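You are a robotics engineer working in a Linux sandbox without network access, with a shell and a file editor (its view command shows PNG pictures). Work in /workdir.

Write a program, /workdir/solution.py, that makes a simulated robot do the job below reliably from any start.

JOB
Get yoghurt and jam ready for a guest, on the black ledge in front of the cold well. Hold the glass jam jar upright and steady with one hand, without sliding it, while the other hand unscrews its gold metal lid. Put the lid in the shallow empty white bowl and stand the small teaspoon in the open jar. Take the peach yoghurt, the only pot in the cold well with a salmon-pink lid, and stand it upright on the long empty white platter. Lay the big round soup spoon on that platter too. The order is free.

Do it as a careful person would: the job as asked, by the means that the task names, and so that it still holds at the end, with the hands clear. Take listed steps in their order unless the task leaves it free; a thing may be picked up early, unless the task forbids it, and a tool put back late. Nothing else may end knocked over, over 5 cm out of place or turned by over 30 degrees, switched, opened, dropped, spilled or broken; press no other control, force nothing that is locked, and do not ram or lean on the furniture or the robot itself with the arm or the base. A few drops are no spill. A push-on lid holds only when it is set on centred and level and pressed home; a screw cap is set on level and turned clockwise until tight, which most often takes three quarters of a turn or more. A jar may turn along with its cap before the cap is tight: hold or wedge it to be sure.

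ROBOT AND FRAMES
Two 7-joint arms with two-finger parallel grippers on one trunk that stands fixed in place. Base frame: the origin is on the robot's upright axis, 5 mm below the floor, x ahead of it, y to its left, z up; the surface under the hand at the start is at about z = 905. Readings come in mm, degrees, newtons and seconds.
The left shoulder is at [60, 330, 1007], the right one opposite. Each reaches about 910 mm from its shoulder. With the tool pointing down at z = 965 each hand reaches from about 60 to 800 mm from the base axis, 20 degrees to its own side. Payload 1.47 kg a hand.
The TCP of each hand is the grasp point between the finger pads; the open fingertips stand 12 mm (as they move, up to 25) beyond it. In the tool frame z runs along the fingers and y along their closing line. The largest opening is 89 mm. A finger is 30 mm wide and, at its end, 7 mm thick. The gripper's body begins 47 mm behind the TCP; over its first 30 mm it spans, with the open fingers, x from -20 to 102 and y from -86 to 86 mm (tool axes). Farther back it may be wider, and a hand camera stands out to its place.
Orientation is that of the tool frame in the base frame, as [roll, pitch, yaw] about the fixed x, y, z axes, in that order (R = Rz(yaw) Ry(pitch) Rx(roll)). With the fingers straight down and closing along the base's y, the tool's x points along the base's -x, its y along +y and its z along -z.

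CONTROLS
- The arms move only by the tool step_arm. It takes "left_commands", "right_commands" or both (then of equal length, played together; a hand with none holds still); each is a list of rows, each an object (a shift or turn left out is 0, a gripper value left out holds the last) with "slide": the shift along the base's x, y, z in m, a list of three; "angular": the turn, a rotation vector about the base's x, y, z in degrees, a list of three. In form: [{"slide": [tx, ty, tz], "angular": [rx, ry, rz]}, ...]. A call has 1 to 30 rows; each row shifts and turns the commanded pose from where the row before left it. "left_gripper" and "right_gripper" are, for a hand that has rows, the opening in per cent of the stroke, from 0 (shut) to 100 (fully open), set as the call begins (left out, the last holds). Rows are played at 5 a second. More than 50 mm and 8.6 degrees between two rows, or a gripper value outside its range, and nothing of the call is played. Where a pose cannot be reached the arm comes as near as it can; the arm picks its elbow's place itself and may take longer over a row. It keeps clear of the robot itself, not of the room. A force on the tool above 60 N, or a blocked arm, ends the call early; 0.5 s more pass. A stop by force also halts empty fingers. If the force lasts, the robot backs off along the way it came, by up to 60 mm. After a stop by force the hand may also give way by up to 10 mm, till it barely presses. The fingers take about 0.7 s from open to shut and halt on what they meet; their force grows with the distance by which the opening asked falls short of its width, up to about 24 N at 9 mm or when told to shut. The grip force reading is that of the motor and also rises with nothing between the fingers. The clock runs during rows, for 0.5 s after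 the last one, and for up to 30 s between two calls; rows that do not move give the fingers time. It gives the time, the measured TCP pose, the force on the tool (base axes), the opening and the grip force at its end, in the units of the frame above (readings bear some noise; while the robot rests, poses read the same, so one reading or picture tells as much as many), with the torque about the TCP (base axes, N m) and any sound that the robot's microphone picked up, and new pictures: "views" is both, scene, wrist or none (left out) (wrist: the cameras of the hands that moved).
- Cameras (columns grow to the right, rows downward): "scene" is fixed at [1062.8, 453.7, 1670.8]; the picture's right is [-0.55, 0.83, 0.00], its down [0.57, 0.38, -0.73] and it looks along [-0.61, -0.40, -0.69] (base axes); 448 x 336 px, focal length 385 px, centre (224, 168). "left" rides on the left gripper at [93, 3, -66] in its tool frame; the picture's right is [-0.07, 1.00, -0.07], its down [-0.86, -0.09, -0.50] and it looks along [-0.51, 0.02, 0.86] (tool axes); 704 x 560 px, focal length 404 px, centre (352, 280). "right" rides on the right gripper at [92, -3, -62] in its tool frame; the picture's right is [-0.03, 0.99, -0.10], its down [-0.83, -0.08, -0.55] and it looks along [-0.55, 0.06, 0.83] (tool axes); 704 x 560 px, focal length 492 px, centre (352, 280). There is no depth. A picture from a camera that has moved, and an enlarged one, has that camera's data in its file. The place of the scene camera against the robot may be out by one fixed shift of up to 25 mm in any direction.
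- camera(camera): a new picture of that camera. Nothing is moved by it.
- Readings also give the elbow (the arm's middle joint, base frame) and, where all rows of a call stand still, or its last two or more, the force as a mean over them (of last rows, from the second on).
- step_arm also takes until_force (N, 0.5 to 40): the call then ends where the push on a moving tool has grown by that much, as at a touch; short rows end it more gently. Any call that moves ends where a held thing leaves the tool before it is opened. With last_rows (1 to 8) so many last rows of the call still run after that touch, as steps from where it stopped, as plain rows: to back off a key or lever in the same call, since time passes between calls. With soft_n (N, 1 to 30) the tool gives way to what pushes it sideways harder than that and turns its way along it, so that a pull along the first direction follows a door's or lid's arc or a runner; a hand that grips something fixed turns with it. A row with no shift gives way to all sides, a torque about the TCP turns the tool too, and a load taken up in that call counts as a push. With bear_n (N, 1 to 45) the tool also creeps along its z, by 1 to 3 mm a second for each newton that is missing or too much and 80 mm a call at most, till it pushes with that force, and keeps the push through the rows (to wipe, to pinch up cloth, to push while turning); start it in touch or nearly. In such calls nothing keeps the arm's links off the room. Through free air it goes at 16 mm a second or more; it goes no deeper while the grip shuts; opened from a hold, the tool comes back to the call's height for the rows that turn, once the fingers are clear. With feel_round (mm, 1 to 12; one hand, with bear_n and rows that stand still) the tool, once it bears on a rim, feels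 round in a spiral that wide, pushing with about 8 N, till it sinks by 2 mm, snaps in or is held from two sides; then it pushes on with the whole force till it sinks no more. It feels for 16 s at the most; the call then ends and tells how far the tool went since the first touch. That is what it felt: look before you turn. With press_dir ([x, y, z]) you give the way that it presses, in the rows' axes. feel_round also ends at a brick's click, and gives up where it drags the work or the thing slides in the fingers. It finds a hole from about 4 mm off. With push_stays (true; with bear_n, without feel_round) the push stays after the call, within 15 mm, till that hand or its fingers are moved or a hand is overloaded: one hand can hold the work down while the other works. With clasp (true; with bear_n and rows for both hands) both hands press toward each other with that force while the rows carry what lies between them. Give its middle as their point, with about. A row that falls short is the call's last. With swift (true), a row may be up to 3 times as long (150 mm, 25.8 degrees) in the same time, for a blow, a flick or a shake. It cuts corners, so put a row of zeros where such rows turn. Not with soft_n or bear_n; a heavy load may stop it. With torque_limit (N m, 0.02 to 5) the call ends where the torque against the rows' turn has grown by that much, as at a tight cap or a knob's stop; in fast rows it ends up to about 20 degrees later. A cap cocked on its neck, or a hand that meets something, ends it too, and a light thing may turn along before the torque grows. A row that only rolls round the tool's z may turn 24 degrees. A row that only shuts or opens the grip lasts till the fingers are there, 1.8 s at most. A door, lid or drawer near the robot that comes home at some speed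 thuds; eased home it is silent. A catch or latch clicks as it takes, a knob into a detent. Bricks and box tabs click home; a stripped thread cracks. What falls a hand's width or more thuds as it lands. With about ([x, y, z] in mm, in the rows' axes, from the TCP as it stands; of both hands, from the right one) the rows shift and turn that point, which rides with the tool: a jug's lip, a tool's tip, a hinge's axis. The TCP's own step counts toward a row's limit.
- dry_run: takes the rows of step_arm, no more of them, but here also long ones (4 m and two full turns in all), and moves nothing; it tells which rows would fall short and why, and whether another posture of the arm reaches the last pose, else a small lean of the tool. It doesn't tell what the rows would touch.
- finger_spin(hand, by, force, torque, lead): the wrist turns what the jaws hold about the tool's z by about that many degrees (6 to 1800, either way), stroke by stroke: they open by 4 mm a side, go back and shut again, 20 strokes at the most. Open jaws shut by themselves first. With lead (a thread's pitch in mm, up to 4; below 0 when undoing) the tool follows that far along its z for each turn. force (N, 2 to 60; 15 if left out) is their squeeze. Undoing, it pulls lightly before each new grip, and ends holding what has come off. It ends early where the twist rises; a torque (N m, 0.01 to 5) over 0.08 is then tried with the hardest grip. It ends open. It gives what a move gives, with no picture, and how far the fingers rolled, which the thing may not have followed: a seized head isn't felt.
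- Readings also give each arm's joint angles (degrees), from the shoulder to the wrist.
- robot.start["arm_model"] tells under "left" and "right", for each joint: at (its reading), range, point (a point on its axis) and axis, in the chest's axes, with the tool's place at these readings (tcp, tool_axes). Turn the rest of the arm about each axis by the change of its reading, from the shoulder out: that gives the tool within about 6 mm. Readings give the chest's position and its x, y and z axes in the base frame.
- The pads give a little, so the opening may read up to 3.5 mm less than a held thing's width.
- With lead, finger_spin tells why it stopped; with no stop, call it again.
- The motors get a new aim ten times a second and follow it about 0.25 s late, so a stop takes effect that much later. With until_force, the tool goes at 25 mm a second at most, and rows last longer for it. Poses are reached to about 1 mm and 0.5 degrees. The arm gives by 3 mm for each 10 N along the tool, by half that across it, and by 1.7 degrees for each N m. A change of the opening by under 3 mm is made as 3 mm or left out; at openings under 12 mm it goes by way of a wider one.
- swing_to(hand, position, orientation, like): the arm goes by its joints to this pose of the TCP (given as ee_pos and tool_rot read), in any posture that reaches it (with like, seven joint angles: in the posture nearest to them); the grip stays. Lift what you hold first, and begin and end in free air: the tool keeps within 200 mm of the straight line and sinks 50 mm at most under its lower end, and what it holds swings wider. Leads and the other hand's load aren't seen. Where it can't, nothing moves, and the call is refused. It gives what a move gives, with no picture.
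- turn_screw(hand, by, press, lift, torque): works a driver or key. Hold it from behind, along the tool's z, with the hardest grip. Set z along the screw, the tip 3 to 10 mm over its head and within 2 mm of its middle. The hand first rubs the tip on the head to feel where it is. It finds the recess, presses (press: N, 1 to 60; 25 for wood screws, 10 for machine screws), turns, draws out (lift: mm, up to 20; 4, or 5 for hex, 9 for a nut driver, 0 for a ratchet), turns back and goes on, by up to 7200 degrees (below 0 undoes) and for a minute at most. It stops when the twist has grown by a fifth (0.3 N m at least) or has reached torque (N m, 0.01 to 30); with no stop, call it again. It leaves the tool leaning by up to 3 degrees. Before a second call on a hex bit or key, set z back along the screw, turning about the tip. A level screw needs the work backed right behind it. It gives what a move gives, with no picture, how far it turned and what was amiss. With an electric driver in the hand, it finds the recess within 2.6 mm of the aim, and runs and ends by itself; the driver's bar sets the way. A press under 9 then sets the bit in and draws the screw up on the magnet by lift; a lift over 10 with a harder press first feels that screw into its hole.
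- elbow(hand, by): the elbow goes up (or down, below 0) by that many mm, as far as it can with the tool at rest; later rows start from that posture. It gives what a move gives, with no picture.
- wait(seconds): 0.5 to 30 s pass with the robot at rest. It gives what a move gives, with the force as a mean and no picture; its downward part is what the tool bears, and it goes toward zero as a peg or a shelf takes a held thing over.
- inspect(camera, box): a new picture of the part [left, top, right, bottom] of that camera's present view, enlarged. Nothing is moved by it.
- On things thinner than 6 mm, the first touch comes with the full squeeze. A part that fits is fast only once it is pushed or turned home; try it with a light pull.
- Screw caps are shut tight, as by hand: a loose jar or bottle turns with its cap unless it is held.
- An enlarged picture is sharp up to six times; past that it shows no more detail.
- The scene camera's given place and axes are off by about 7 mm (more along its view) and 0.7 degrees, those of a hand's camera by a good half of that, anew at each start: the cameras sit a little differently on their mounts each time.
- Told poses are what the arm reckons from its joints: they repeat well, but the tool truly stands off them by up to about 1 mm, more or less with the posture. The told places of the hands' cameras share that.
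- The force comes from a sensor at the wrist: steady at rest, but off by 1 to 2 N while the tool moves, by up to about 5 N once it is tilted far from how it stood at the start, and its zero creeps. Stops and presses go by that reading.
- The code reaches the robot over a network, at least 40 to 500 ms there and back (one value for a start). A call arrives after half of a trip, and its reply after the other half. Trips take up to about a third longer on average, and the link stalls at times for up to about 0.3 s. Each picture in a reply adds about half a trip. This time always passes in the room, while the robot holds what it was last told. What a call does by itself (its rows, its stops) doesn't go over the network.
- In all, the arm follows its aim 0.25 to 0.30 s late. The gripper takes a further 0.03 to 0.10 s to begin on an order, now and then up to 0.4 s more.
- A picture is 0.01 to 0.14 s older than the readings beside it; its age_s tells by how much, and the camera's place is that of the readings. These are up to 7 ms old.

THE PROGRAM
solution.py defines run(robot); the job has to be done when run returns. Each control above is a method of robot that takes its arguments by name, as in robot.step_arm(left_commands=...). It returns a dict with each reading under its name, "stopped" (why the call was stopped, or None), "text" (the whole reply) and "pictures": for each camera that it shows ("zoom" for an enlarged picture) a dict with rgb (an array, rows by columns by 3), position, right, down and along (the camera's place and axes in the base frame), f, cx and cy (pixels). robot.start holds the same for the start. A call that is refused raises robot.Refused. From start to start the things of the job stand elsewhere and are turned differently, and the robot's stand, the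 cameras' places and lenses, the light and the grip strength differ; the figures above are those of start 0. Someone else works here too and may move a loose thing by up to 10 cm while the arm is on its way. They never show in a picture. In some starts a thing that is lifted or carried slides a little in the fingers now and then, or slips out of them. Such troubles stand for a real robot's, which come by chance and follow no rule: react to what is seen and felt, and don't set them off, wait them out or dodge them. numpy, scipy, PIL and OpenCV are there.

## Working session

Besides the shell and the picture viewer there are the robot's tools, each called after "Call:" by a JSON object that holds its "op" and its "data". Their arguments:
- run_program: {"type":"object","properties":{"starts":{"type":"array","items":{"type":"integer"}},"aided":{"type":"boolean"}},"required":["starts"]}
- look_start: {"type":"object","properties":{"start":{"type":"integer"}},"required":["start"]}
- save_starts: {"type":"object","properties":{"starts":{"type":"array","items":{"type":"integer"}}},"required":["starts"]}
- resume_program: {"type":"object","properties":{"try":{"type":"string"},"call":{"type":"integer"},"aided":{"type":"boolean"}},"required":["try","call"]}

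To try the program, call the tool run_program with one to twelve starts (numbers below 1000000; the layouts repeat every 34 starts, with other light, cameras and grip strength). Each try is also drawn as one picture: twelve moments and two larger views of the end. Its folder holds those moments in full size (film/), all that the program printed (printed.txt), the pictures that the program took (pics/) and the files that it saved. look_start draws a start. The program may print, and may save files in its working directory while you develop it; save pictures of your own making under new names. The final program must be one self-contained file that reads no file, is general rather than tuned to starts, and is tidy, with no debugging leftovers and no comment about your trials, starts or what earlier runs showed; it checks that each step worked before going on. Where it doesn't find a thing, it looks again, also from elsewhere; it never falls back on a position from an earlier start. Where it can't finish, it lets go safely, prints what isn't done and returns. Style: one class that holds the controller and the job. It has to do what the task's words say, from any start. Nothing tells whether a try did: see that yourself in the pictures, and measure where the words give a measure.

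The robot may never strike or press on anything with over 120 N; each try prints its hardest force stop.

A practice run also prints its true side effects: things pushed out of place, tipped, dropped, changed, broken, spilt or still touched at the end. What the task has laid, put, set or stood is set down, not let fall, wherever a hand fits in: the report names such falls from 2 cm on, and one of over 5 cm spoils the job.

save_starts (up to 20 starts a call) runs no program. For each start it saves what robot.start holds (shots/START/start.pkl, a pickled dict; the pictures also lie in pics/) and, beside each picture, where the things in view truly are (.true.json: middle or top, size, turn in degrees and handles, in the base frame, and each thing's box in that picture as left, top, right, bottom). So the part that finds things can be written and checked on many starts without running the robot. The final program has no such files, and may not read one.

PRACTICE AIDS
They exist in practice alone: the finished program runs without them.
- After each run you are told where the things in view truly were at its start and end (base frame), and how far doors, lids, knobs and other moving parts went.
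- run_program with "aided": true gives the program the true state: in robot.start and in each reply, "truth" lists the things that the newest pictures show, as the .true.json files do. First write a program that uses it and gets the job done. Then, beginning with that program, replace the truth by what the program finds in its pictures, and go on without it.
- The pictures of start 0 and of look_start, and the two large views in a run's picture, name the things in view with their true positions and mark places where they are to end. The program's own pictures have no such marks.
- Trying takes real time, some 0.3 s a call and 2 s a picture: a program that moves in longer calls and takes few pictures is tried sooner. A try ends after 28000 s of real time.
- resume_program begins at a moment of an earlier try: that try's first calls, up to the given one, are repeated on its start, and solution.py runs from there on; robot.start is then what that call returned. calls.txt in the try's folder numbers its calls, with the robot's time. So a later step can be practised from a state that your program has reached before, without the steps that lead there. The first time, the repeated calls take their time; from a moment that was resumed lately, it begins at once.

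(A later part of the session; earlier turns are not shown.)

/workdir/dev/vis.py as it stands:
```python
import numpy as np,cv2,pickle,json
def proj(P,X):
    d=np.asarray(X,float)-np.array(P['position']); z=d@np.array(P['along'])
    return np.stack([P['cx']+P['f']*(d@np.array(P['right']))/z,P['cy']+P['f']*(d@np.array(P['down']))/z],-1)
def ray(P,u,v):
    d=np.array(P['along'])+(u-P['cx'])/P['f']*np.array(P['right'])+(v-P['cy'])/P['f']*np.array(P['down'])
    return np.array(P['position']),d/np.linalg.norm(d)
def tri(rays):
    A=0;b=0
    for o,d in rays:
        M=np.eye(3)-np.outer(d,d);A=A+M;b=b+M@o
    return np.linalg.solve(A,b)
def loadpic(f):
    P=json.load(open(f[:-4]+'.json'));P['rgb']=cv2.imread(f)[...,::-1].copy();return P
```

```bash
cd /workdir && sed -n 1,330p src/d_job.py
```

```text
    def view(self, hand, picture):
        """A hand's picture, its camera corrected and the robot's own parts masked out."""
        view = make_view(picture, hand)
        view["pose"] = corrected(view["told"], self.mount_error[hand])
        position, rot = self.pose(hand)
        balls = self.tool_balls(hand)
        balls = balls[balls[:, 2] > -70]
        hide_balls(view, position + balls[:, :3] @ rot.T, balls[:, 3] + 5)
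        other = OTHER[hand]
        centres, radii = arm_balls(self.arms[other], self.joints(other), self.tool_balls(other))
        hide_balls(view, centres[0], radii + 5)
        return view

    def snapshot(self, hand):
        self.state = self.robot.wait(seconds=0.5)
        return self.view(hand, self.robot.camera(camera=hand)["pictures"][hand])

    def look(self, hand, point, distance, heading, lean):
        """A list with the view of a point from about that direction; empty if the arm can't get there."""
        for more_lean, farther in ((0, 0), (12, 0), (24, -30), (30, 100)):
            pose = self.view_pose(hand, point, distance + farther, heading, lean + more_lean)
            if self.hand_gap([pose], STROKE) > 30 and self.travel(hand, self.posture(hand, [pose])[0]):
                return [self.snapshot(hand)]
        return []

    def look_around(self, point, directions=((-40, 50), (0, 10), (40, 50))):
        """Views of a point by a free hand, each from so far aside and with such a lean."""
        hand = OTHER[self.held.hand] if self.held else self.hands_for(point, point)[0]
        if not self.held:
            self.park(OTHER[hand])
        heading = self.bearing(hand, point)
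        return [view for aside, lean in directions for view in self.look(hand, point, 350, heading + aside, lean)]

    def sweep(self, spread=0.0):
        """Views of the whole ledge and of the well, their directions varied by about the spread."""
        stops = {"left": [(450, 90, -10, 22), (740, 170, -30, 45), (450, 310, -25, 30), (450, 520, 30, 22)],
                 "right": [(450, -110, 10, 22), (740, -200, 30, 45), (740, -340, -15, 35), (450, -330, 25, 30),
                           (450, -540, -30, 22)]}
        hands, views = [hand for hand in SIDE if not self.holds(hand)], []
        self.park(hands[-1])
        for hand in hands:
            for x, y, *direction in stops[hand]:
                point = np.array([x, y, self.table - 80 * (x > 700)])
                views += self.look(hand, point, 400, *(direction + spread * self.random.normal(size=2)))
            self.park(hand)
        return views

    # ------------------------------------------------------------------------ where things are

    def survey(self):
        views = [self.snapshot(hand) for hand in SIDE] + self.sweep()
        self.mount_error, self.table, shared = calibrate(views, self.table)
        for view in views:
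            view["pose"] = corrected(view["told"], self.mount_error[view["hand"]])
        log("CAL", self.table, shared, self.mount_error)
        self.find_counter(views)
        for name in ("platter", "bowl", *HOME):
            self.find(name, views)

    def find_counter(self, views):
        grid = plane((200, -600), (1000, 600), self.table, 2)
        field = edge_field(views, "light", grid, True)
        heading, rear = best_line(field, grid, np.arange(-15, 15, 0.25), 480, 720)
        front = -best_line(field, grid, [heading + 180], 240 - rear, 340 - rear)[1]
        behind = grid @ toward(heading) > rear
        well_end = best_line(field * behind, grid, [heading + 90], -560, -200)[1]
        ahead, left = toward(heading)[:2], toward(heading + 90)[:2]
        self.room = {
            "ledge": Block(ahead * (front + rear) / 2, heading, ((rear - front) / 2, 2000), 0, self.table),
            "counter": Block(ahead * (rear + 400) + left * (well_end - 800), heading, (400, 800), 0, self.table + 20),
            "well": Block(ahead * (rear + 400), heading, (400, 2000), 0, self.table - 45)}
        log("COUNTER", heading, front, rear, well_end)

    def find(self, name, views, near=None):
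        """Search the views for a thing, everywhere or near a point, and note it. Tells whether it was found."""
        def allowed(points):
            inside = plan_distance(self.room["well" if level < 0 else "ledge"], points) < 15
            if name == "teaspoon" and "soup spoon" in self.room:
                inside &= plan_distance(self.room["soup spoon"], points) > -10
            return inside

        places = []
        for level in LEVELS[name]:
            corners = ((550, -600), (1100, 600)) if level < 0 else ((200, -720), (720, 720))
            if near is not None:
                corners = near[:2] - 180, near[:2] + 180
            places += search(views, SHAPES[name], self.table + level, *corners, allowed, 12 if level < 0 else 3)
        log("FIND", name, len(views), [(p.foot.round().tolist(), round(p.yaw), round(p.score, 2)) for p in places])
        places = sorted((place for place in places if place.score > LEAST_SCORE[name]), key=lambda place: -place.score)
        if name == "pot":
            places = self.sort_out_pots(places, views)
        if places:
            self.note(name, places[0])
        return bool(places)

    def sort_out_pots(self, pots, views):
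        """Give a list with the pot whose lid is salmon pink, if there is one; the rest become obstacles."""
        tints = [abs(np.nan_to_num(lid_hue(views, pot), nan=180) - 13) for pot in pots]
        log("POTS", [(p.foot.round().tolist(), round(p.score, 2), np.round(lid_hue(views, p)).item()) for p in pots])
        peach = [pots.pop(np.argmin(tints))] if pots and min(tints) < 13 else []
        for pot in pots:
            self.room[f"pot at {pot.foot.round()}"] = disc(pot.foot, 35.5 * pot.scale, pot.foot[2] + 66)
        return peach

    def note(self, name, place):
        long, wide, corner, height = BULK[name]
        self.places[name] = place
        self.room[name] = Block(place.foot[:2], place.yaw, (long / 2, wide / 2), corner, place.foot[2] + height)
        self.lost.discard(name)
        log("NOTE", name, place.foot.round(1), round(place.yaw, 1), round(place.scale, 3), round(place.score, 2))
        if name == "lid" and self.jar_is_shut():
            self.note("jar", place._replace(shape=SHAPES["jar"], foot=at(place.foot, self.table)))

    def jar_is_shut(self):
        return "lid" in self.room and self.places["lid"].foot[2] > self.table + 70

    def confirm(self, name, view):
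        """Check, as far as a view shows it, that a thing is in its place, and make that place more exact."""
        old = self.places[name]
        new, seen = refine([view], old), share_seen(view, old)
        log("CONFIRM", name, (new.foot - old.foot).round(1), round(new.yaw - old.yaw, 1), round(new.score / (seen + 1e-6), 2), "seen", round(seen, 2))
        if new.score > 0.75 * LEAST_SCORE[name] * seen and np.linalg.norm(new.foot - old.foot) < 7:
            if seen > 0.6:
                self.note(name, new)
        elif seen > 0.15 and name not in self.hard_to_see:
            self.lost.add(name)
            raise RuntimeError(f"the {name} isn't where it was")

    def relocate(self, name):
        """Look for a thing around its last place, and then everywhere."""
        old = self.places.get(name)
        if old and self.find(name, self.look_around(laid_out(old)[0].mean(0)), old.foot):
            if np.linalg.norm(self.places[name].foot - old.foot) < 3:
                self.hard_to_see.add(name)
        elif not self.find(name, self.sweep(spread=12)):
            raise RuntimeError(f"the {name} is not to be seen")

    def is_served(self, name):
        home = HOME[name]
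        if name not in self.room or name in self.fallen or {name, home} & self.lost:
            return False
        return plan_distance(self.room[home], laid_out(self.places[name])[0]).max() < -5

    # ------------------------------------------------------------------------ taking things

    def hands_for(self, source, goal):
        """The hands, first the one that is better placed to take a thing from here to there."""
        return sorted(SIDE, key=lambda hand: max(1.3 * self.stretch(hand, source), self.stretch(hand, goal)))

    def best_grasp(self, hand, grasps):
        """Of grasps (pose, worth), the one that suits the arm best, with the posture in which it hovers over it."""
        best, choice = -np.inf, None
        for pose, worth in sorted(grasps, key=lambda grasp: -grasp[1])[:60]:
            hover = pose[0] - 100 * pose[1][:, 2], pose[1]
            if worth + 30 > best and self.hand_gap([hover], STROKE) > 3:
                joints, merit = self.posture(hand, [hover, pose, (at(pose[0], self.table + 110), pose[1])])
                if merit + worth > best:
                    best, choice = merit + worth, (pose, joints)
        return choice

    def approach(self, name, grasps, opening):
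        """Hover over the best of a hand's grasps and look again. Gives the hand and that grasp, corrected."""
        old = self.places[name]
        for hand in self.hands_for(old.foot, self.places[HOME[name]].foot):
            self.park(OTHER[hand])
            choice = self.best_grasp(hand, grasps(hand))
            if choice and self.travel(hand, choice[1]):
                break
        else:
            raise RuntimeError(f"no hand has a way to the {name}")
        position, rot = choice[0]
        log("GRASP", name, hand, position.round(1), round(heading_of(rot[:, 0])), round(np.degrees(np.arcsin(rot[2, 0]))))
        self.grip(hand, STROKE)
        self.confirm(name, self.snapshot(hand))
        self.grip(hand, opening)
        new = self.places[name]
        twist = turn((new.yaw - old.yaw) * UP * bool(new.shape.period))
        return hand, (new.foot + twist @ (position - old.foot), twist @ rot)

    def reach_in(self, hand, name, pose):
        """Advance gently along the fingers to the pose."""
        position, rot = pose
        self.ways_out.append((hand, self.command[hand]))
        back = (position - self.command[hand][0]) @ rot[:, 2]
        if not self.move(hand, [(position - 0.8 * back * rot[:, 2], rot), pose], step=5, settle=1, until_force=4):
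            self.lost.add(name)
            raise RuntimeError(f"the {hand} hand met something on its way to the {name}")

    def feel_down(self, hand, name, pose):
        """Sink to about the pose, until something bears the hand or what it holds. Gives the height over the pose."""
        position, rot = pose
        self.ways_out.append((hand, self.command[hand]))
        self.move(hand, [(at(position, self.command[hand][0][2]), rot)])
        for height, step in ((22, 5), (5, 2.5), (-10, 1)):
            stop = position + height * UP
            if self.command[hand][0][2] > stop[2] and not self.move(hand, [(stop, rot)], step=step, until_force=3):
                break
        height = self.pose(hand)[0][2] - position[2]
        log("FELT", name, round(height, 1))
        if height > 25:
            self.lost.add(name)
            raise RuntimeError(f"the {hand} hand met something on its way to the {name}")
        return height

    def close_on(self, hand, name):
        self.grip(hand, 0)
        if not self.grips(hand, name):
            self.lost.add(name)
            raise RuntimeError(f"the {hand} hand missed the {name}")

    def take_up(self, hand, name):
        """From now on the thing rides with the hand."""
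        place, (position, rot) = self.places[name], self.pose(hand)
        foot, axes, balls = rot.T @ (place.foot - position), rot.T @ turn(place.yaw * UP), load_balls(name)
        balls[:, :3] = foot + balls[:, :3] @ axes.T
        self.held = Held(name, hand, foot, axes, balls)
        self.ways_out.pop()
        del self.room[name]

    def take_flat(self, name, spots, opening, width):
        """Take a low thing with the fingertips on what it lies on; spots are (along it, heading to it, worth)."""
        place, grasps = self.places[name], []
        under = [key for key in ("ledge", "platter", "bowl")
                 if key in self.room and plan_distance(self.room[key], place.foot) < 0]
        for along, heading, worth in spots:
            pose = place.foot + along * place.scale * toward(place.yaw) + fingertip(opening) * UP, aim(place.yaw + heading)
            gap = self.hand_gap([pose, (pose[0] + 40 * UP, pose[1])], opening, (name, *under))
            if gap > 1:
                grasps.append((pose, worth + 3 * min(gap, 8)))
        hand, pose = self.approach(name, lambda hand: grasps, opening)
        height = self.feel_down(hand, name, pose)
        self.shift(hand, max(fingertip(width) - fingertip(opening), 0.3) * UP)
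        self.confirm(name, self.snapshot(hand))
        self.close_on(hand, name)
        self.take_up(hand, name)

    def check_hold(self):
        """If the held thing is gone from the fingers, count it as fallen and lost. Tells whether it is held."""
        if self.held and not self.grips(self.held.hand, self.held.name):
            name, place = self.held.name, self.held_place()
            print(f"the {name} slipped out of the {self.held.hand} hand")
            log("SLIPPED", name, place.foot.round())
            self.places[name] = place._replace(foot=at(place.foot, self.table))
            self.held = None
            self.lost.add(name)
            self.fallen.add(name)
        return self.held is not None

    def back_out(self):
        """Withdraw the hands that have reached in; one that carries nothing lets go first."""
        while self.ways_out:
            hand, pose = self.ways_out.pop()
            if not self.holds(hand) and self.state[hand + "_grasp_force"] > 5:
                self.grip(hand, self.opening(hand) + 18)
            self.move(hand, [pose], step=10)

    # ------------------------------------------------------------------------ carrying and setting down

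    def held_place(self):
        position, rot = self.pose(self.held.hand)
        return self.places[self.held.name]._replace(foot=position + rot @ self.held.foot,
                                                    yaw=heading_of(rot @ self.held.axes[:, 0]))

    def pose_for(self, foot, axes):
        """The tool pose that gives the held thing this foot and these axes."""
        rot = axes @ self.held.axes.T
        return foot - rot @ self.held.foot, rot

    def carry_way(self, goal, yaw):
        """A way to just over the goal, turning by yaw, that is short, low and over the ledge where it can be."""
        (p0, r0), (p1, r1) = self.command[self.held.hand], goal
        shares, balls = np.linspace(0, 1, 20), self.tool_balls(self.held.hand)
        tilt, radii = turn_between(r0, turn(-yaw * UP) @ r1), balls[:, 3] + 22
        rots = np.array([turn(share * yaw * UP) @ turn(share * tilt) @ r0 for share in shares])
        bend = np.outer(4 * shares * (1 - shares), toward(heading_of(p1 - p0) + 90))
        ways = []
        for bulge in (0, -60, 60, -120, 120):
            points = (p0 + np.outer(shares, p1 - p0) + bulge * bend) * [1, 1, 0]
            length = 50 + np.linalg.norm(np.diff(points, axis=0), axis=1).sum()
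            centres = points[:, None] + balls[:, :3] @ rots.transpose(0, 2, 1)
            z = np.max([self.table + radii - centres[..., 2],
                        *(rise_over(block, centres, radii) for block in self.room.values())], axis=(0, 2))
            z[[0, -1]] = np.maximum(z[[0, -1]], [p0[2], p1[2]])
            z = ndimage.maximum_filter1d(np.minimum(np.maximum.accumulate(z), np.maximum.accumulate(z[::-1])[::-1]), 3)
            outside = plan_distance(self.room["ledge"], points + rots @ self.held.foot) > -45
            ways.append((length * np.mean(z - self.table + 200 * outside), points + np.outer(z, UP)))
        return list(zip(min(ways, key=lambda way: way[0])[1], rots))

    def carry(self, goals, opening, onto):
        """Carry the held thing over the best of the goals (pose, worth) and give that; None if none is in reach."""
        hand, name = self.held.hand, self.held.name
        trips = []
        for goal, worth in goals:
            yaw = wrap(heading_of(goal[1][:, 1]) - heading_of(self.command[hand][1][:, 1]))
            if self.hand_gap([goal, (goal[0] - 80 * goal[1][:, 2], goal[1])], opening, ("ledge", onto)) > 8:
                trips += [(worth - abs(angle) / 20, goal, angle) for angle in (yaw, yaw - np.copysign(360, yaw))
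                          if abs(angle) < 290]
        options = []
        for worth, goal, yaw in sorted(trips, key=lambda trip: -trip[0])[:80]:
            if sum(option[0] > worth + 25 for option in options) < 3:
                way = self.carry_way(goal, yaw)
                comfort = self.track(hand, self.joints(hand), [self.command[hand], *way[:-1:3], way[-1], goal])[1][0]
                if comfort > 0:
                    options.append((worth + min(comfort, 25), goal, way))
        for merit, goal, way in sorted(options, key=lambda option: -option[0])[:8]:
            if self.in_reach(hand, [*way, goal]):
                log("CARRY", name, hand, round(merit), len(options), goal[0].round(), round(heading_of(goal[1][:, 0])), "top", round(max(p[2] for p, r in way) - self.table))
                if not (self.move(hand, way[:1], step=7) and self.move(hand, way[1:], step=28, angle=7, settle=1)
                        and self.check_hold()):
                    raise RuntimeError(f"the {name} didn't get to the {onto}")
                return goal
        return None

    def set_down(self, pose, opening, onto, watcher=None):
        """Lower the held thing until it rests, let go and back away; the watcher's camera keeps the goal in view."""
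        hand, name = self.held.hand, self.held.name
        if watcher:
            self.confirm(onto, self.snapshot(watcher))
        self.feel_down(hand, onto, pose)
        if watcher:
            self.confirm(onto, self.snapshot(watcher))
        if not self.check_hold():
            raise RuntimeError(f"the {name} wasn't set down")
        place = self.held_place()
        self.grip(hand, opening)
        self.held = None
        self.fallen.discard(name)
        self.note(name, place)
        self.ways_out[-1] = hand, (self.command[hand][0] - 80 * pose[1][:, 2], pose[1])
        self.back_out()
```

```bash
cd /workdir && sed -n 331,800p src/d_job.py; cat dev/trace.py dev/build.sh dev/l.sh
```

```text
    def put_aside(self):
        """Set the held thing down on a free part of the ledge, where either hand can take it anew."""
        name = self.held.name
        spots = plane((300, -500), (620, 500), self.table, 30).reshape(-1, 3)
        spots = spots[plan_distance(self.room["ledge"], spots) < -20 - BULK[name][0] / 2]
        space = np.min([plan_distance(block, spots) for block in self.room.values() if block.top > self.table + 5], 0)
        far = np.max([self.stretch(hand, spots) for hand in SIDE], 0)
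        worth = 0.5 * np.minimum(space, 30 + BULK[name][0]) - 0.15 * np.maximum(far, 560)
        worth[space < BULK[name][0] / 2 + 15] = -np.inf
        goals = [(self.pose_for(spots[k], turn(yaw * UP)), worth[k])
                 for k in np.argsort(-worth)[:8] for yaw in range(0, 360, 45) if np.isfinite(worth[k])]
        opening = min(self.opening(self.held.hand) + 20, STROKE)
        self.park(OTHER[self.held.hand])
        pose = self.carry(goals, opening, "ledge")
        if pose is None:
            raise RuntimeError(f"there is no place to put the {name} down")
        self.set_down(pose, opening, "ledge")

    def deliver(self, poses, wider, watcher=None):
        """Bring the held thing home at one of these tool poses, or else put it aside. Tells which it was."""
        hand, home = self.held.hand, HOME[self.held.name]
        opening = min(self.opening(hand) + wider, STROKE)
        if watcher is None:
            self.park(OTHER[hand])
        pose = self.carry([(pose, 0) for pose in poses], opening, home)
        if pose is None:
            self.put_aside()
        else:
            self.set_down(pose, opening, home, watcher or hand)
        return pose is not None

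    # ------------------------------------------------------------------------ the job

    def platter_spot(self, along, across):
        """A spot on the platter's floor, so far from its middle toward the right shoulder."""
        platter = self.places["platter"]
        spot, shoulder = platter.foot.copy(), self.arms["right"]["point"][1] - platter.foot
        for distance, axis in ((along, toward(platter.yaw)), (across, toward(platter.yaw + 90))):
            spot += distance * axis * np.sign(axis @ shoulder)
        return at(spot, self.table + 4)

    def serve_soup_spoon(self):
        if not self.held:
            spots = [(along, heading, along / 2) for along in (8, -10, -30, -55) for heading in (0, 180)]
            self.take_flat("soup spoon", spots, 28, 8)
        yaw = self.places["platter"].yaw
        self.deliver([self.pose_for(self.platter_spot(-35, 15), turn((yaw + flip + skew) * UP))
                      for flip in (0, 180) for skew in (-15, 0, 15)], 20)

    def plan_jar(self):
        """Which hand holds the jar, the heading of both hands, and the postures from which they close in."""
        jar, options = self.places["jar"].foot, []
        for holder, heading in product(SIDE, range(-180, 180, 15)):
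            turner = OTHER[holder]
            hold, on_lid = self.jar_grasps(heading)
            outside = hold[0] - 75 * hold[1][:, 2], hold[1]
            way_in = [(outside[0] + 70 * UP, hold[1]), outside, hold]
            strokes = [(on_lid[0] + 45 * UP, on_lid[1]), *((on_lid[0], aim(heading + k)) for k in (0, -40, 40))]
            gap = self.hand_gap(subdivide(way_in[0], way_in[1:], 15, 90), STROKE, ("jar", "lid", "ledge"))
            if gap < 5 or abs(wrap(heading - self.bearing(holder, jar))) > 110:
                continue
            joints, merit = self.posture(holder, way_in)
            top_joints, top_merit = (None, 0) if joints is None else self.posture(turner, strokes)
            if top_joints is None:
                continue
            (mine, my_radii), (theirs, their_radii) = (
                arm_balls(self.arms[hand], [posture, *self.track(hand, posture, way)[0]], np.zeros((0, 4)))
                for hand, posture, way in ((holder, joints, way_in), (turner, top_joints, strokes[:2])))
            apart = min((cdist(a, b) - my_radii[:, None] - their_radii).min() for a, b in product(mine, theirs))
            if apart > 30:
                worth = merit + top_merit + min(gap, 25) + 0.2 * min(apart, 120)
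                worth += 25 * (self.stretch(turner, self.places["bowl"].foot) < 640)
                options.append((worth, holder, heading, joints, top_joints))
        if not options:
            raise RuntimeError("there is no way to hold the jar")
        log("JARPLAN", len(options), [(round(o[0]), o[1], o[2]) for o in sorted(options, key=lambda o: -o[0])[:3]])
        return max(options, key=lambda option: option[0])[1:]

    def jar_grasps(self, heading):
        """The poses of the hand that holds the jar from the side and of the one that turns its lid."""
        return ((self.places["jar"].foot + 52 * UP - 6 * toward(heading), aim(heading, 80)),
                (self.places["lid"].foot + fingertip(61) * UP, aim(heading)))

    def open_jar(self):
        for hand in SIDE:
            self.park(hand)
        holder, heading, joints, top_joints = self.plan_jar()
        turner = OTHER[holder]
        if not (self.travel(holder, joints) and self.shift(holder, -70 * UP, step=5, until_force=4)
                and self.travel(turner, top_joints)):
            self.lost.add("lid")
            raise RuntimeError("the hands didn't get to the jar")
        self.confirm("lid", self.snapshot(turner))
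        self.reach_in(holder, "lid", self.jar_grasps(heading)[0])
        self.confirm("lid", self.snapshot(turner))
        self.close_on(holder, "jar")
        self.reach_in(turner, "lid", self.jar_grasps(heading)[1])
        self.unscrew(holder, turner)
        position, rot = self.command[turner]
        self.places["lid"] = self.places["lid"]._replace(foot=position - fingertip(61) * UP)
        self.take_up(turner, "lid")
        self.shift(turner, 25 * UP, step=4)
        self.back_out()

    def unscrew(self, holder, turner):
        """Turn the lid anticlockwise, stroke by stroke, until it follows a light pull."""
        position, rot = self.command[turner]
        for _ in range(12):
            self.grip(turner, 73)
            self.move(turner, [(position, turn(-40 * UP) @ rot)], settle=2)
            unloaded = self.force(turner)[2]
            self.close_on(turner, "lid")
            self.move(turner, [(position, turn(-32 * UP) @ rot)], angle=2)
            position = position + 0.75 * UP
            if not (self.move(turner, [(position, turn(40 * UP) @ rot)], settle=1) and self.grips(holder, "jar")):
                break
            for rise in (3.5, 7):
                self.move(turner, [(position + rise * UP, turn(40 * UP) @ rot)], step=1.2, settle=3)
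                if self.force(turner)[2] < unloaded - 2.2:
                    break
            else:
                return
            self.move(turner, [(position, turn(40 * UP) @ rot)], step=2)
        raise RuntimeError("the lid doesn't come off")

    def serve_lid(self):
        if self.jar_is_shut():
            self.open_jar()
        elif not self.held:
            self.take_flat("lid", [(0, heading, 0) for heading in range(0, 360, 30)], 72, 61)
        if not self.check_hold():
            return
        floor = at(self.places["bowl"].foot, self.table + 10)
        self.deliver([self.pose_for(floor, turn(yaw * UP)) for yaw in range(0, 360, 30)], 6)

    def pot_grasps(self, hand):
        """Grasps of the pot's rim that clear its neighbours; a leaning hand reaches farther over the platter."""
        foot, grasps = self.places["pot"].foot, []
        needed_lean = (self.stretch(hand, self.platter_spot(92, 0)) - 640) / 4.3
        for heading, lean, aside in product(range(-180, 180, 5), (0, 10, 20, 30), (0, -3, -6)):
            if abs(wrap(heading - self.bearing(hand, foot))) < 100:
                rot = aim(heading, lean)
                position = foot + 66 * UP + 6 * rot[:, 2] + aside * toward(heading)
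                gap = self.hand_gap([(position - back * rot[:, 2], rot) for back in (0, 5, 15, 30)], STROKE, ("pot", "well"))
                if gap > 0:
                    grasps.append(((position, rot), 6 * min(gap, 7) - 0.5 * lean + 1.5 * aside + 30 * (lean > needed_lean)))
        return grasps

    def serve_yoghurt(self):
        if not self.held:
            hand, pose = self.approach("pot", self.pot_grasps, STROKE)
            self.reach_in(hand, "pot", pose)
            self.confirm("pot", self.snapshot(hand))
            self.close_on(hand, "pot")
            self.take_up(hand, "pot")
        self.deliver([self.pose_for(self.platter_spot(92, 0), turn(yaw * UP)) for yaw in range(0, 360, 15)], 30)

    def serve_teaspoon(self):
        if self.jar_is_shut():
            raise RuntimeError("the jar is still shut")
        if not self.held:
            self.take_flat("teaspoon", [(-54, 180, 60), (-54, 0, 30), (-15, 0, 0), (-15, 180, 0), (5, 0, 0)], 28, 8)
        jar, watcher, poses = self.places["jar"].foot, OTHER[self.held.hand], []
        for view in self.look(watcher, jar + 100 * UP, 330, self.bearing(watcher, jar), 75):
            self.confirm("jar", view)
        for heading in range(0, 360, 15):
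            axes = turn(heading * UP) @ turn([0, -78, 0]) @ turn(180 * UP)
            pose = self.pose_for(jar + 2 * UP - 15 * toward(heading) - axes @ [70, 0, 13], axes)
            if self.hand_gap([pose], 10) > -6:
                poses.append(pose)
        if self.deliver(poses, 40, watcher):
            self.places["teaspoon"] = self.places["jar"]._replace(scale=0.5)
            self.room["teaspoon"] = disc(jar, 45, self.table + 140)

    def serve(self, name, step):
        """Carry out a step until its thing is home, recovering from whatever goes wrong."""
        for _ in range(6):
            try:
                for thing in (name, HOME[name]):
                    if thing in self.lost:
                        self.relocate(thing)
                if self.is_served(name):
                    return
                step()
            except (RuntimeError, self.robot.Refused) as trouble:
                print(trouble)
                log("TROUBLE", trouble)
                self.check_hold()
                self.back_out()

    def run(self):
        self.survey()
        steps = {"soup spoon": self.serve_soup_spoon, "lid": self.serve_lid,
                 "pot": self.serve_yoghurt, "teaspoon": self.serve_teaspoon}
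        for name, step in steps.items():
            self.serve(name, step)
            if self.held:
                return
            if name in self.places: self.look_around(laid_out(self.places[name])[0].mean(0), ((-40, 50), (40, 50)))
        for hand in SIDE:
            self.park(hand)
        print("not done:", [name for name in steps if not self.is_served(name)])


# ---- development wrapper
import builtins, json, time as _time, traceback
def log(*a):
    with open('log.txt','a') as f: builtins.print(*a,file=f)
NAMES={'apricot jam jar':'jar','lid':'lid','teaspoon':'tea','peach yoghurt pot':'pot','spare platter':'platter','soup spoon':'soup','spare bowl':'bowl'}
class Trace:
    def __init__(s,r):
        s.r=r;s.start=r.start;s.Refused=r.Refused;s.n=0;s.T={};s.note(r.start)
    def note(s,t):
        for x in t.get('truth') or []:
            if x['name'] in NAMES and 'centre' in x:
                k=NAMES[x['name']];o=s.T.get(k)
                if o is None or np.abs(np.subtract(o['centre'],x['centre'])).max()>1.5 or abs(o['tilt']-x['tilt'])>1 or abs(o['yaw']-x['yaw'])>2:
                    log('      TRUE',k,[int(v) for v in x['centre']],x['yaw'],x['tilt'],x['foot_top_z'],x.get('handles',''));s.T[k]=x
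    def __getattr__(s,name):
        def call(**k):
            try: t=getattr(s.r,name)(**k)
            except s.r.Refused as e:
                log('REFUSED',name,str(e)[:300]);raise
            s.n+=1
            h=k.get('hand') or ('left' if 'left_commands' in k else 'right')
            extra=[l[:200] for l in t['text'].split('\n') if not l.startswith(('left_','right_','time_s','chest','left joints','right joints','taken'))]
            opt={a:b for a,b in k.items() if not a.endswith('commands') and a not in('hand','position','orientation','like')}
            who='/'.join(f.name for f in traceback.extract_stack()[-4:-1])
            if h+'_ee_pos' in t:
                log(s.n,who,h[0],len(k.get(h+'_commands',[])),opt or '','t',t['time_s'],t[h+'_ee_pos'],[round(v) for v in t[h+'_tool_rot']],'F',t[h+'_force'],'w',t[h+'_width'],t[h+'_grasp_force'],'q',[round(v) for v in t[h+'_joint angles']],('off %d'%np.abs(np.subtract(k['like'],t[h+'_joint angles'])).max()) if 'like' in k else '',t['stopped'] or '',extra or '')
            else: log(s.n,who,name,opt or '',extra or '')
            s.note(t)
            return t
        return call
def run(robot):
    t=Trace(robot);c=_time.process_time()
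    Breakfast(t).run()
    log('cpu',_time.process_time()-c)
cd /workdir; cat src/a_geometry.py src/b_vision.py src/bb_shapes.py src/c_motion.py src/d_job.py dev/trace.py > solution.py; python3 -c "import solution"
# usage: l.sh dir [from-pattern] [maxlines]
grep -v -e swing -e snapshot -e in_reach -e lid_comes -e roll/ -e '^FIND' -e '^POTS' $1/log.txt | sed -n "/${2:-GRASP}/,\$p" | sed -e 's/ q \[[^]]*\]//' -e "s/'until_force'/uf/" -e "s/'[a-z]*_gripper'/g/" -e 's/\(\.[0-9][0-9]\)[0-9]*/\1/g' -e 's/, /,/g' | cut -c1-${W:-190} | head -${3:-200}
```

```bash
cd /workdir && cat dev/mock.py dev/lab.py dev/mont.py; ls runs | tail -30; ls runs/009_start7
```

```text
"""Kinematic stand-in: checks the planner alone. usage: mock.py first last [jitter seed]"""
import sys,os,json,pickle,time,io,contextlib
os.environ['OMP_NUM_THREADS']=os.environ['OPENBLAS_NUM_THREADS']='1'
sys.path.insert(0,'/workdir')
import solution as S
from solution import *
class Mock:
    class Refused(Exception): pass
    def __init__(s,k):
        s.start=pickle.load(open(f'/workdir/shots/{k}/start.pkl','rb'));s.st={a:b for a,b in s.start.items() if a!='pictures'}
        s.arm={h:read_arm_model(s.start,h) for h in SIDE};s.q={h:np.radians(s.start[h+'_joint angles']) for h in SIDE};s.n=0;s.mingap=99
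        s.start={**s.start,**s.out()}
    def out(s,text=''):
        for h in SIDE:
            p,r=forward(s.arm[h],s.q[h])[:2]
            s.st.update({h+'_ee_pos':p[0],h+'_tool_rot':Rotation.from_matrix(r[0]).as_euler('xyz',degrees=True),h+'_joint angles':np.degrees(s.q[h])})
        s.n+=1
        return {**s.st,'stopped':None,'text':text}
    def wait(s,**k): return s.out()
    def dry_run(s,**k): return {'text':''}
    def swing_to(s,hand,like,**k): s.q[hand]=np.radians(like);return s.out()
    def step_arm(s,**k):
        h='left' if 'left_commands' in k else 'right';p,r=(x[0] for x in forward(s.arm[h],s.q[h])[:2]);t=''
        if h+'_gripper' in k: s.st[h+'_width']=k[h+'_gripper']*.89 or s.w;s.st[h+'_grasp_force']=0 if k[h+'_gripper'] else 25
        for row in k[h+'_commands']:
            p=p+1000*np.array(row.get('slide',[0,0,0]));r=turn(row.get('angular',[0,0,0]))@r
            q,ok=inverse(s.arm[h],s.q[h],(p,r),12);s.q[h]=q[0]
            if not ok[0]: t='out of reach';S.log('UNREACH',h,p.round())
        return s.out(t)
N={'apricot jam jar':'jar','lid':'lid','teaspoon':'teaspoon','peach yoghurt pot':'pot','spare platter':'platter','soup spoon':'soup spoon','spare bowl':'bowl'}
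class B(Breakfast):
    def snapshot(s,hand): return None
    def confirm(s,*a): pass
    def relocate(s,n): s.look_around(s.places[n].foot);s.lost.discard(n)
    def close_on(s,hand,name):
        s.robot.w={'jar':70,'lid':61,'pot':69}.get(name,8);super().close_on(hand,name)
    def survey(s):
        S.log('SWEEP',len(s.sweep()))
        T={};A=[]
        for c in ('scene','left','right'):
            for t in json.load(open(f'/workdir/shots/{s.k}/pics/000_{c}.true.json'))['things']:
                if 'centre' in t and t['name'] in N: T[N[t['name']]]=t
        if 'lid' not in T: T['lid']=dict(T['jar'],foot_top_z=[T['jar']['foot_top_z'][0]+93])
        s.table=T['lid']['foot_top_z'][0]-93;pot=np.array(T['pot']['centre']);h=T['pot']['yaw']+16+2
        if s.k in HEAD: h=HEAD[s.k]
        ahead,left=toward(h)[:2],toward(h+90)[:2];rear=pot[:2]@ahead-155;front=rear-288;end=pot[:2]@left-120
        s.room={"ledge": Block(ahead * (front + rear) / 2, h, ((rear - front) / 2, 2000), 0, s.table),
            "counter": Block(ahead * (rear + 400) + left * (end - 800), h, (400, 800), 0, s.table + 20),
            "well": Block(ahead * (rear + 400), h, (400, 2000), 0, s.table - 45)}
        T.setdefault('bowl',dict(centre=[430,-520],yaw=0,foot_top_z=[s.table]))
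        for i,j in product(range(4),range(2)):
            if i+j: s.room[f'p{i}{j}']=disc(pot[:2]+74.3*(i*ahead+j*left),36,s.table-64)
        for n,t in T.items():
            if n!='jar': s.note(n,Place(SHAPES[n],at(t['centre'],t['foot_top_z'][0]),t['yaw'],1,1))
        if s.seed:
            g=np.random.default_rng(s.seed*100+s.k)
            for n in g.permutation(['soup spoon','teaspoon','lid','bowl','platter','pot'])[:3]:
                old=s.places[n]
                for _ in range(50):
                    p=old._replace(foot=old.foot+g.uniform(40,100)*toward(g.uniform(0,360)))
                    pts=laid_out(p)[0];ok=plan_distance(s.room['well' if n=='pot' else 'ledge'],pts).max()<-8
                    if ok and all(plan_distance(b,pts).min()>12 for k,b in s.room.items() if k not in('ledge','well',n,'jar' if n=='lid' else '')): s.note(n,p);break
        s.lost.clear()
HEAD=json.load(open('/workdir/dev/head.json')) if os.path.exists('/workdir/dev/head.json') else {}
HEAD={int(k):v for k,v in HEAD.items()}
def one(a):
    k,seed=a;L=[];S.log=lambda *x:L.append(x);S.print=lambda *x:L.append(('PRINT',*x))
    r=Mock(k);b=B(r);b.k=k;b.seed=seed;t=time.time()
    try: b.run()
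    except Exception: L.append(('CRASH',S.traceback.format_exc()[-500:]))
    o=[]
    for x in L:
        if x[0]=='GRASP': o.append(f'{x[1][:3]}:{x[2][0]} h{x[4]} l{x[5]}')
        elif x[0]=='CARRY': o.append(f'>{x[3]}/{x[4]}^{x[8]}')
        elif x[0]=='JARPLAN': o.append(f'J{x[1]}:{x[2][0][1][0]}{x[2][0][2]}/{x[2][0][0]}')
        elif x[0]=='SWEEP' and x[1]==9 or x[0] in('NOTE','FELT','TROUBLE') or x[-1]==[]: pass
        else: o.append('['+' '.join(map(str,x))+']')
    return f'{k} {time.time()-t:.0f}s '+' '.join(o)[:700]
if __name__=='__main__':
    from multiprocessing import Pool
    ks=eval(sys.argv[1]);seed=int(sys.argv[2]) if len(sys.argv)>2 else 0
    with Pool(2) as p:
        for l in p.imap(one,[(k,seed) for k in ks]): print(l,flush=True)
import sys,glob,json,re,os,time,pickle
sys.path.insert(0,'/workdir/dev')
for f in sorted(glob.glob('/workdir/src/[ab]*.py')): exec(compile(open(f).read(),f,'exec'))
from vis import loadpic
from mont import mont
np.set_printoptions(suppress=True,precision=1,linewidth=200)
def truth(d):
    s=int(re.search(r'start(\d+)',d).group(1))%34;T={}
    N={'apricot jam jar':'jar','lid':'lid','teaspoon':'tea','peach yoghurt pot':'pot','spare platter':'platter','soup spoon':'soup','spare bowl':'bowl'}
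    for c in ('scene','left','right'):
        for t in json.load(open(f'/workdir/shots/{s}/pics/000_{c}.true.json'))['things']:
            if 'centre' in t and t['name'] in N: T[N[t['name']]]=t
    return T
def loadviews(d,n=11):
    V=[]
    for f in sorted(glob.glob(d+'/pics/*.png'),key=lambda f:(int(os.path.basename(f).split('_')[0]),f)):
        if 'scene' in f: continue
        v=make_view(loadpic(f),'left' if 'left' in f else 'right');v['file']=f
        A=np.array([[0,1,0],[-.85,0,-.527],[-.527,0,.85]]).T
        R=v['told'][1]@A.T;p=v['told'][0]-R@[92,0,-64]
        b=hand_balls(89);b=b[b[:,0]<50]
        hide_balls(v,p+b[:,:3]@R.T,b[:,3]+12)
        V.append(v)
        if len(V)==n: break
    return V
def calibrated(d):
    V=loadviews(d)
    if not os.path.exists(d+'/cal.pkl'):
        pickle.dump(calibrate(V,902),open(d+'/cal.pkl','wb'))
    e,z,n=pickle.load(open(d+'/cal.pkl','rb'))
    for v in V: v['pose']=corrected(v['told'],e[v['hand']])
    return V,e,n,z
def show(a,lo=None,hi=None):
    a=np.nan_to_num(a)
    if lo is not None: a=(a-lo)/(hi-lo)*255
    a=np.clip(a,0,255).astype(np.uint8)
    return np.ascontiguousarray(np.dstack([a]*3) if a.ndim==2 else a[...,::-1])
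def pic(d,n):
    f=glob.glob(f'{d}/pics/{n:03d}_*.png')[0];V,e,_,z=calibrated(d) if not os.path.exists(d+'/cal.pkl') else (None,pickle.load(open(d+'/cal.pkl','rb'))[0],0,0)
    v=make_view(loadpic(f),'left' if 'left' in f else 'right');v['pose']=corrected(v['told'],e[v['hand']]);v['file']=f
    return v
def crop(v,p,mm,size=500,pts=(),gamma=0.6):
    c=project(v,np.array(p,float));r=v['f']*mm/np.linalg.norm(p-v['pose'][0]);s=size/2/r
    M=np.array([[s,0,size/2-s*c[0]],[0,s,size/2-s*c[1]]])
    im=show(255*(np.clip(cv2.warpAffine(v['rgb'],M,(size,size),flags=cv2.INTER_CUBIC),0,255)/255)**gamma)
    for P,col in zip(pts,[(0,0,255),(0,255,0),(255,0,0),(0,255,255),(255,0,255),(255,255,0)]*3):
        for q in project(v,P): cv2.circle(im,tuple((M@[*q,1]).round().astype(int).tolist()),1,col,-1)
    return im
import sys,cv2,numpy as np
def mont(files,out,cols,scale=1.0):
    ims=[cv2.imread(f) if isinstance(f,str) else f for f in files]
    h=max(i.shape[0] for i in ims);w=max(i.shape[1] for i in ims)
    rows=(len(ims)+cols-1)//cols
    M=np.zeros((rows*h,cols*w,3),np.uint8)
    for k,i in enumerate(ims):
        i=i.copy()
        if isinstance(files[k],str): cv2.putText(i,files[k][-32:],(3,14),0,0.5,(0,255,0),1)
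        M[k//cols*h:k//cols*h+i.shape[0],k%cols*w:k%cols*w+i.shape[1]]=i
    if scale!=1: M=cv2.resize(M,None,fx=scale,fy=scale,interpolation=cv2.INTER_AREA if scale<1 else cv2.INTER_CUBIC)
    cv2.imwrite(out,M)
if __name__=='__main__':
    mont(sys.argv[4:],sys.argv[1],int(sys.argv[2]),float(sys.argv[3]))
003_start0
004_start0
005_start0
006_start39
006_start42
006_start61
007_start6
008_start1
008_start2
008_start6
009_start0
009_start11
009_start6
009_start7
010_start0
calls.txt
film
film.png
log.txt
pics
printed.txt
solution.py
```

View /workdir/start0/pics/000_scene.png

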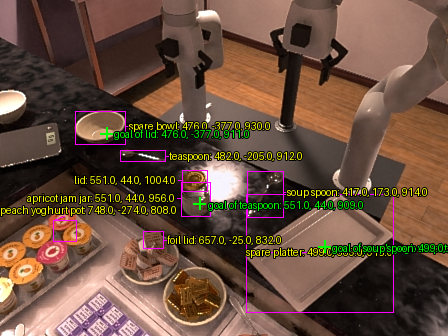

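```bash
cd /workdir && W=260 sh dev/l.sh runs/009_start7 JARPLAN 14; echo; W=170 sh dev/l.sh runs/009_start0 JARPLAN 75
```

```text
JARPLAN 3 [(96,'right',-15),(94,'right',15),(90,'right',0)]
77 open_jar/shift/move r 14 {uf: 4} t 151.8 [446.8,211.8,994.5] [180,-80,-15] F [-0.3,-0.5,-0.4] w 88.7 0.0   ['right hand out of reach,approached as far as the arm can: row 9 (row 9: the arm would meet the other arm; short by 4.0 mm and 0.0 degrees)']
TROUBLE the hands didn't get to the jar
NOTE lid [523.7 191.4 993.3] -0.0 1.01 0.87
NOTE jar [523.7 191.4 900.5] -0.0 1.01 0.87
JARPLAN 3 [(96,'right',-15),(94,'right',15),(90,'right',0)]
95 open_jar/shift/move r 14 {uf: 4} t 188.9 [446.6,212.3,996.1] [-180,-80,-16] F [-0.5,-0.3,-0.4] w 88.7 0.0   ['right hand out of reach,approached as far as the arm can: row 9 (row 9: the arm would meet the other arm; short by 5.0 mm and 0.0 degrees)']
TROUBLE the hands didn't get to the jar
NOTE lid [523.4 191.4 992.2] -0.0 1.01 0.9
NOTE jar [523.4 191.4 900.5] -0.0 1.01 0.9
JARPLAN 3 [(96,'right',-15),(94,'right',15),(90,'right',0)]
113 open_jar/shift/move r 14 {uf: 4} t 224.7 [446.6,212.3,996.4] [180,-80,-15] F [-0.3,-0.2,-0.5] w 88.7 0.0   ['right hand out of reach,approached as far as the arm can: row 9 (row 9: the arm would meet the other arm; short by 5.0 mm and 0.0 degrees)']
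TROUBLE the hands didn't get to the jar
TROUBLE the right hand can't get out of the way

JARPLAN 22 [(110,'left',15),(107,'left',0),(106,'left',-60)]
99 open_jar/shift/move l 14 {uf: 4} t 183.5 [475.0,23.4,968.7] [179,-80,16] F [1.2,-0.6,-0.4] w 88.8 0.0   
CONFIRM lid [ 1.4  0.5 -0. ] -0.0 0.54 seen 1.0
NOTE lid [553.3  44.7 994. ] -0.0 1.00 0.54
NOTE jar [553.3  44.7 903.4] -0.0 1.00 0.54
104 open_jar/reach_in/move l 18 {uf: 4} t 194.1 [548.0,42.7,956.2] [179,-80,16] F [1.0,-0.5,-0.4] w 88.8 0.0   
CONFIRM lid [ 2.1  0.  -0. ] -0.0 0.93 seen 0.33
107 open_jar/close_on/grip l 1 {g: 0.0} t 197.9 [548.0,42.6,956.4] [179,-80,16] F [1.1,-0.5,-0.3] w 71.2 23.5   
108 open_jar/reach_in/move r 11 {uf: 4} t 201.6 [552.8,45.0,1014.9] [180,0,15] F [0.3,0.0,-0.2] w 88.8 0.0   
109 open_jar/unscrew/grip r 1 {g: 82.02} t 202.8 [553.0,44.9,1014.9] [180,0,15] F [0.1,0.0,-0.3] w 72.9 0.1   
110 open_jar/unscrew/move r 7  t 205.0 [553.2,44.7,1015.1] [180,0,-25] F [0.4,0.1,-0.3] w 72.9 0.0   
111 unscrew/close_on/grip r 1 {g: 0.0} t 206.7 [553.4,44.0,1016.1] [180,0,-25] F [-0.6,-2.5,1.7] w 60.9 23.9   
112 open_jar/unscrew/move r 5  t 208.5 [553.6,43.9,1016.1] [180,0,-17] F [-0.3,-1.6,2.1] w 60.9 23.4   
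      TRUE lid [552,45,1005] 168.0 0 [998.0,1012.0] 
113 open_jar/unscrew/move r 10  t 211.3 [553.0,44.4,1016.8] [180,0,55] F [-2.2,-2.5,2.6] w 60.9 23.2   
      TRUE lid [552,44,1005] -119.0 0 [998.0,1013.0] 
114 open_jar/unscrew/move r 6  t 213.3 [552.7,43.7,1016.9] [180,0,55] F [-0.9,-2.2,-2.2] w 60.9 23.6   
115 open_jar/unscrew/move r 6  t 215.3 [552.8,43.7,1018.7] [180,0,55] F [-1.3,-2.0,-6.1] w 60.9 23.0   
      TRUE jar [552,43,958] 160.0 0 [907.0,1010.0] 
      TRUE lid [552,44,1007] -119.0 0 [1000.0,1015.0] 
116 open_jar/unscrew/move r 4  t 216.8 [552.9,44.4,1016.6] [180,0,55] F [-1.3,-2.1,0.4] w 60.9 23.9   
      TRUE lid [552,44,1005] -119.0 0 [998.0,1012.0] 
117 open_jar/unscrew/grip r 1 {g: 82.02} t 218.0 [553.4,44.9,1015.5] [180,0,55] F [0.3,0.1,-0.2] w 72.9 0.0   
      TRUE lid [551,42,1005] -120.0 0 [998.0,1012.0] 
118 open_jar/unscrew/move r 12  t 221.2 [553.9,44.6,1015.7] [180,0,-25] F [-0.1,0.3,-0.3] w 72.9 0.1   
119 unscrew/close_on/grip r 1 {g: 0.0} t 223.0 [553.9,43.8,1016.8] [180,0,-25] F [0.5,-2.4,2.0] w 60.9 23.8   
      TRUE jar [552,45,957] 156.0 0 [905.0,1008.0] 
      TRUE lid [552,45,1005] -119.0 0 [998.0,1012.0] 
120 open_jar/unscrew/move r 5  t 224.8 [553.8,44.0,1016.9] [180,0,-17] F [1.5,-2.6,2.0] w 60.9 23.5   
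      TRUE lid [552,45,1006] -111.0 0 [998.0,1013.0] 
121 open_jar/unscrew/move r 10  t 227.6 [553.1,44.8,1017.7] [180,0,55] F [-1.4,-2.2,2.4] w 60.9 24.2   
      TRUE lid [552,44,1006] -39.0 0 [999.0,1014.0] 
122 open_jar/unscrew/move r 6  t 229.6 [553.2,44.2,1018.2] [180,0,55] F [-0.5,-1.3,-4.2] w 60.9 23.3   
      TRUE jar [552,43,957] 156.0 0 [906.0,1009.0] 
123 open_jar/unscrew/move r 2  t 230.8 [553.2,44.0,1017.7] [180,0,55] F [-0.8,-1.0,-0.3] w 60.9 23.3   
124 open_jar/unscrew/grip r 1 {g: 82.02} t 231.9 [553.2,44.3,1016.7] [180,0,55] F [0.4,0.3,-0.6] w 72.9 0.1   
125 open_jar/unscrew/move r 12  t 235.1 [553.6,44.5,1016.5] [180,0,-25] F [0.1,0.1,-0.3] w 72.9 0.1   
126 unscrew/close_on/grip r 1 {g: 0.0} t 236.8 [553.6,44.1,1017.2] [180,0,-25] F [0.3,-2.3,1.9] w 61.1 23.4   
      TRUE jar [552,45,957] 156.0 0 [905.0,1008.0] 
127 open_jar/unscrew/move r 5  t 238.6 [553.3,44.0,1017.5] [180,0,-17] F [1.0,-2.1,2.0] w 61.1 23.6   
      TRUE lid [552,45,1006] -32.0 0 [999.0,1014.0] 
128 open_jar/unscrew/move r 10  t 241.4 [553.1,44.4,1018.1] [180,0,55] F [-1.0,-2.5,2.6] w 61.1 23.7   
      TRUE lid [552,44,1007] 41.0 0 [1000.0,1014.0] 
129 open_jar/unscrew/move r 6  t 243.4 [553.4,44.4,1018.8] [-180,0,55] F [-0.2,-2.2,-4.4] w 61.1 23.8   
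130 open_jar/unscrew/move r 2  t 244.6 [553.1,44.2,1018.2] [-180,0,55] F [-1.0,-2.0,-0.3] w 61.1 23.8   
131 open_jar/unscrew/grip r 1 {g: 82.02} t 245.8 [553.8,44.9,1017.4] [-180,0,55] F [0.3,0.1,-0.3] w 73.3 0.0   
      TRUE jar [551,43,957] 156.0 0 [905.0,1008.0] 
132 open_jar/unscrew/move r 12  t 249.0 [553.9,44.9,1017.4] [180,0,-25] F [0.2,0.2,-0.5] w 73.3 0.1   
133 unscrew/close_on/grip r 1 {g: 0.0} t 250.9 [553.4,43.7,1018.4] [180,0,-25] F [0.7,-2.6,1.8] w 61.1 23.0   
      TRUE jar [552,45,957] 156.0 0 [905.0,1008.0] 
134 open_jar/unscrew/move r 5  t 252.7 [553.3,43.9,1018.5] [180,0,-17] F [0.7,-2.3,2.1] w 61.1 24.4   
      TRUE lid [552,45,1007] 49.0 0 [1000.0,1014.0] 
135 open_jar/unscrew/move r 10  t 255.5 [553.0,44.1,1018.8] [-180,0,55] F [0.2,-1.2,0.6] w 61.1 23.9   
      TRUE jar [552,43,957] 156.0 0 [905.0,1008.0] 
      TRUE lid [552,44,1008] 121.0 1 [1000.0,1015.0] 
136 open_jar/unscrew/move r 6  t 257.4 [553.4,44.3,1021.9] [-180,0,55] F [-0.1,0.0,-0.8] w 61.1 23.7   
      TRUE lid [552,44,1011] 121.0 1 [1003.0,1018.0] 
137 open_jar/unscrew/move r 6  t 259.4 [553.4,44.2,1025.3] [-180,0,55] F [0.1,0.1,-0.9] w 61.1 23.3   
      TRUE lid [552,44,1014] 121.0 1 [1007.0,1022.0] 
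138 open_jar/shift/move r 7  t 261.6 [553.0,44.8,1050.8] [-180,0,55] F [0.3,0.3,-0.8] w 61.1 23.8   
      TRUE lid [552,45,1040] 121.0 1 [1032.0,1047.0] 
139 open_jar/back_out/grip l 1 {g: 99.21} t 262.8 [547.8,42.9,955.7] [180,-80,16] F [1.3,-0.8,-0.3] w 88.0 0.0   
140 open_jar/back_out/move l 8  t 265.2 [474.5,23.1,969.2] [179,-80,16] F [1.8,-0.9,-0.2] w 88.0 0.1   
CARRY lid right 24 3 [ 476. -378.  935.] 55 top 146
147 deliver/carry/move r 1  t 276.9 [553.2,44.7,1051.0] [-180,0,55] F [0.4,0.0,-0.5] w 61.1 23.6   
148 deliver/carry/move r 22  t 282.1 [476.9,-377.1,996.3] [-180,0,55] F [0.3,0.0,-0.4] w 61.1 23.5   
      TRUE lid [476,-377,985] 121.0 1 [978.0,992.0] 
CONFIRM bowl [-0.9 -0.3  0. ] 0.0 0.94 seen 0.66
NOTE bowl [ 475.3 -377.9  901.7] 0.0 1.00 0.62
151 set_down/feel_down/move r 1  t 284.9 [476.9,-377.1,996.2] [-180,0,55] F [0.3,0.1,-0.6] w 61.1 23.2   
152 set_down/feel_down/move r 8 {uf: 3} t 287.3 [477.7,-376.8,957.6] [-180,0,55] F [0.4,0.1,-0.3] w 61.1 23.6   
      TRUE lid [477,-377,946] 121.0 1 [939.0,954.0] 
153 set_down/feel_down/move r 7 {uf: 3} t 289.4 [477.5,-377.0,940.3] [-180,0,55] F [0.5,0.2,-0.3] w 61.1 23.6   
      TRUE lid [477,-377,929] 121.0 1 [922.0,937.0] 
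154 set_down/feel_down/move r 15 {uf: 3} t 291.9 [478.1,-376.9,936.5] [180,0,55] F [0.3,0.1,-0.4] w 61.1 24.0  stopped in row 8 (right hand): the force on the tool change
```

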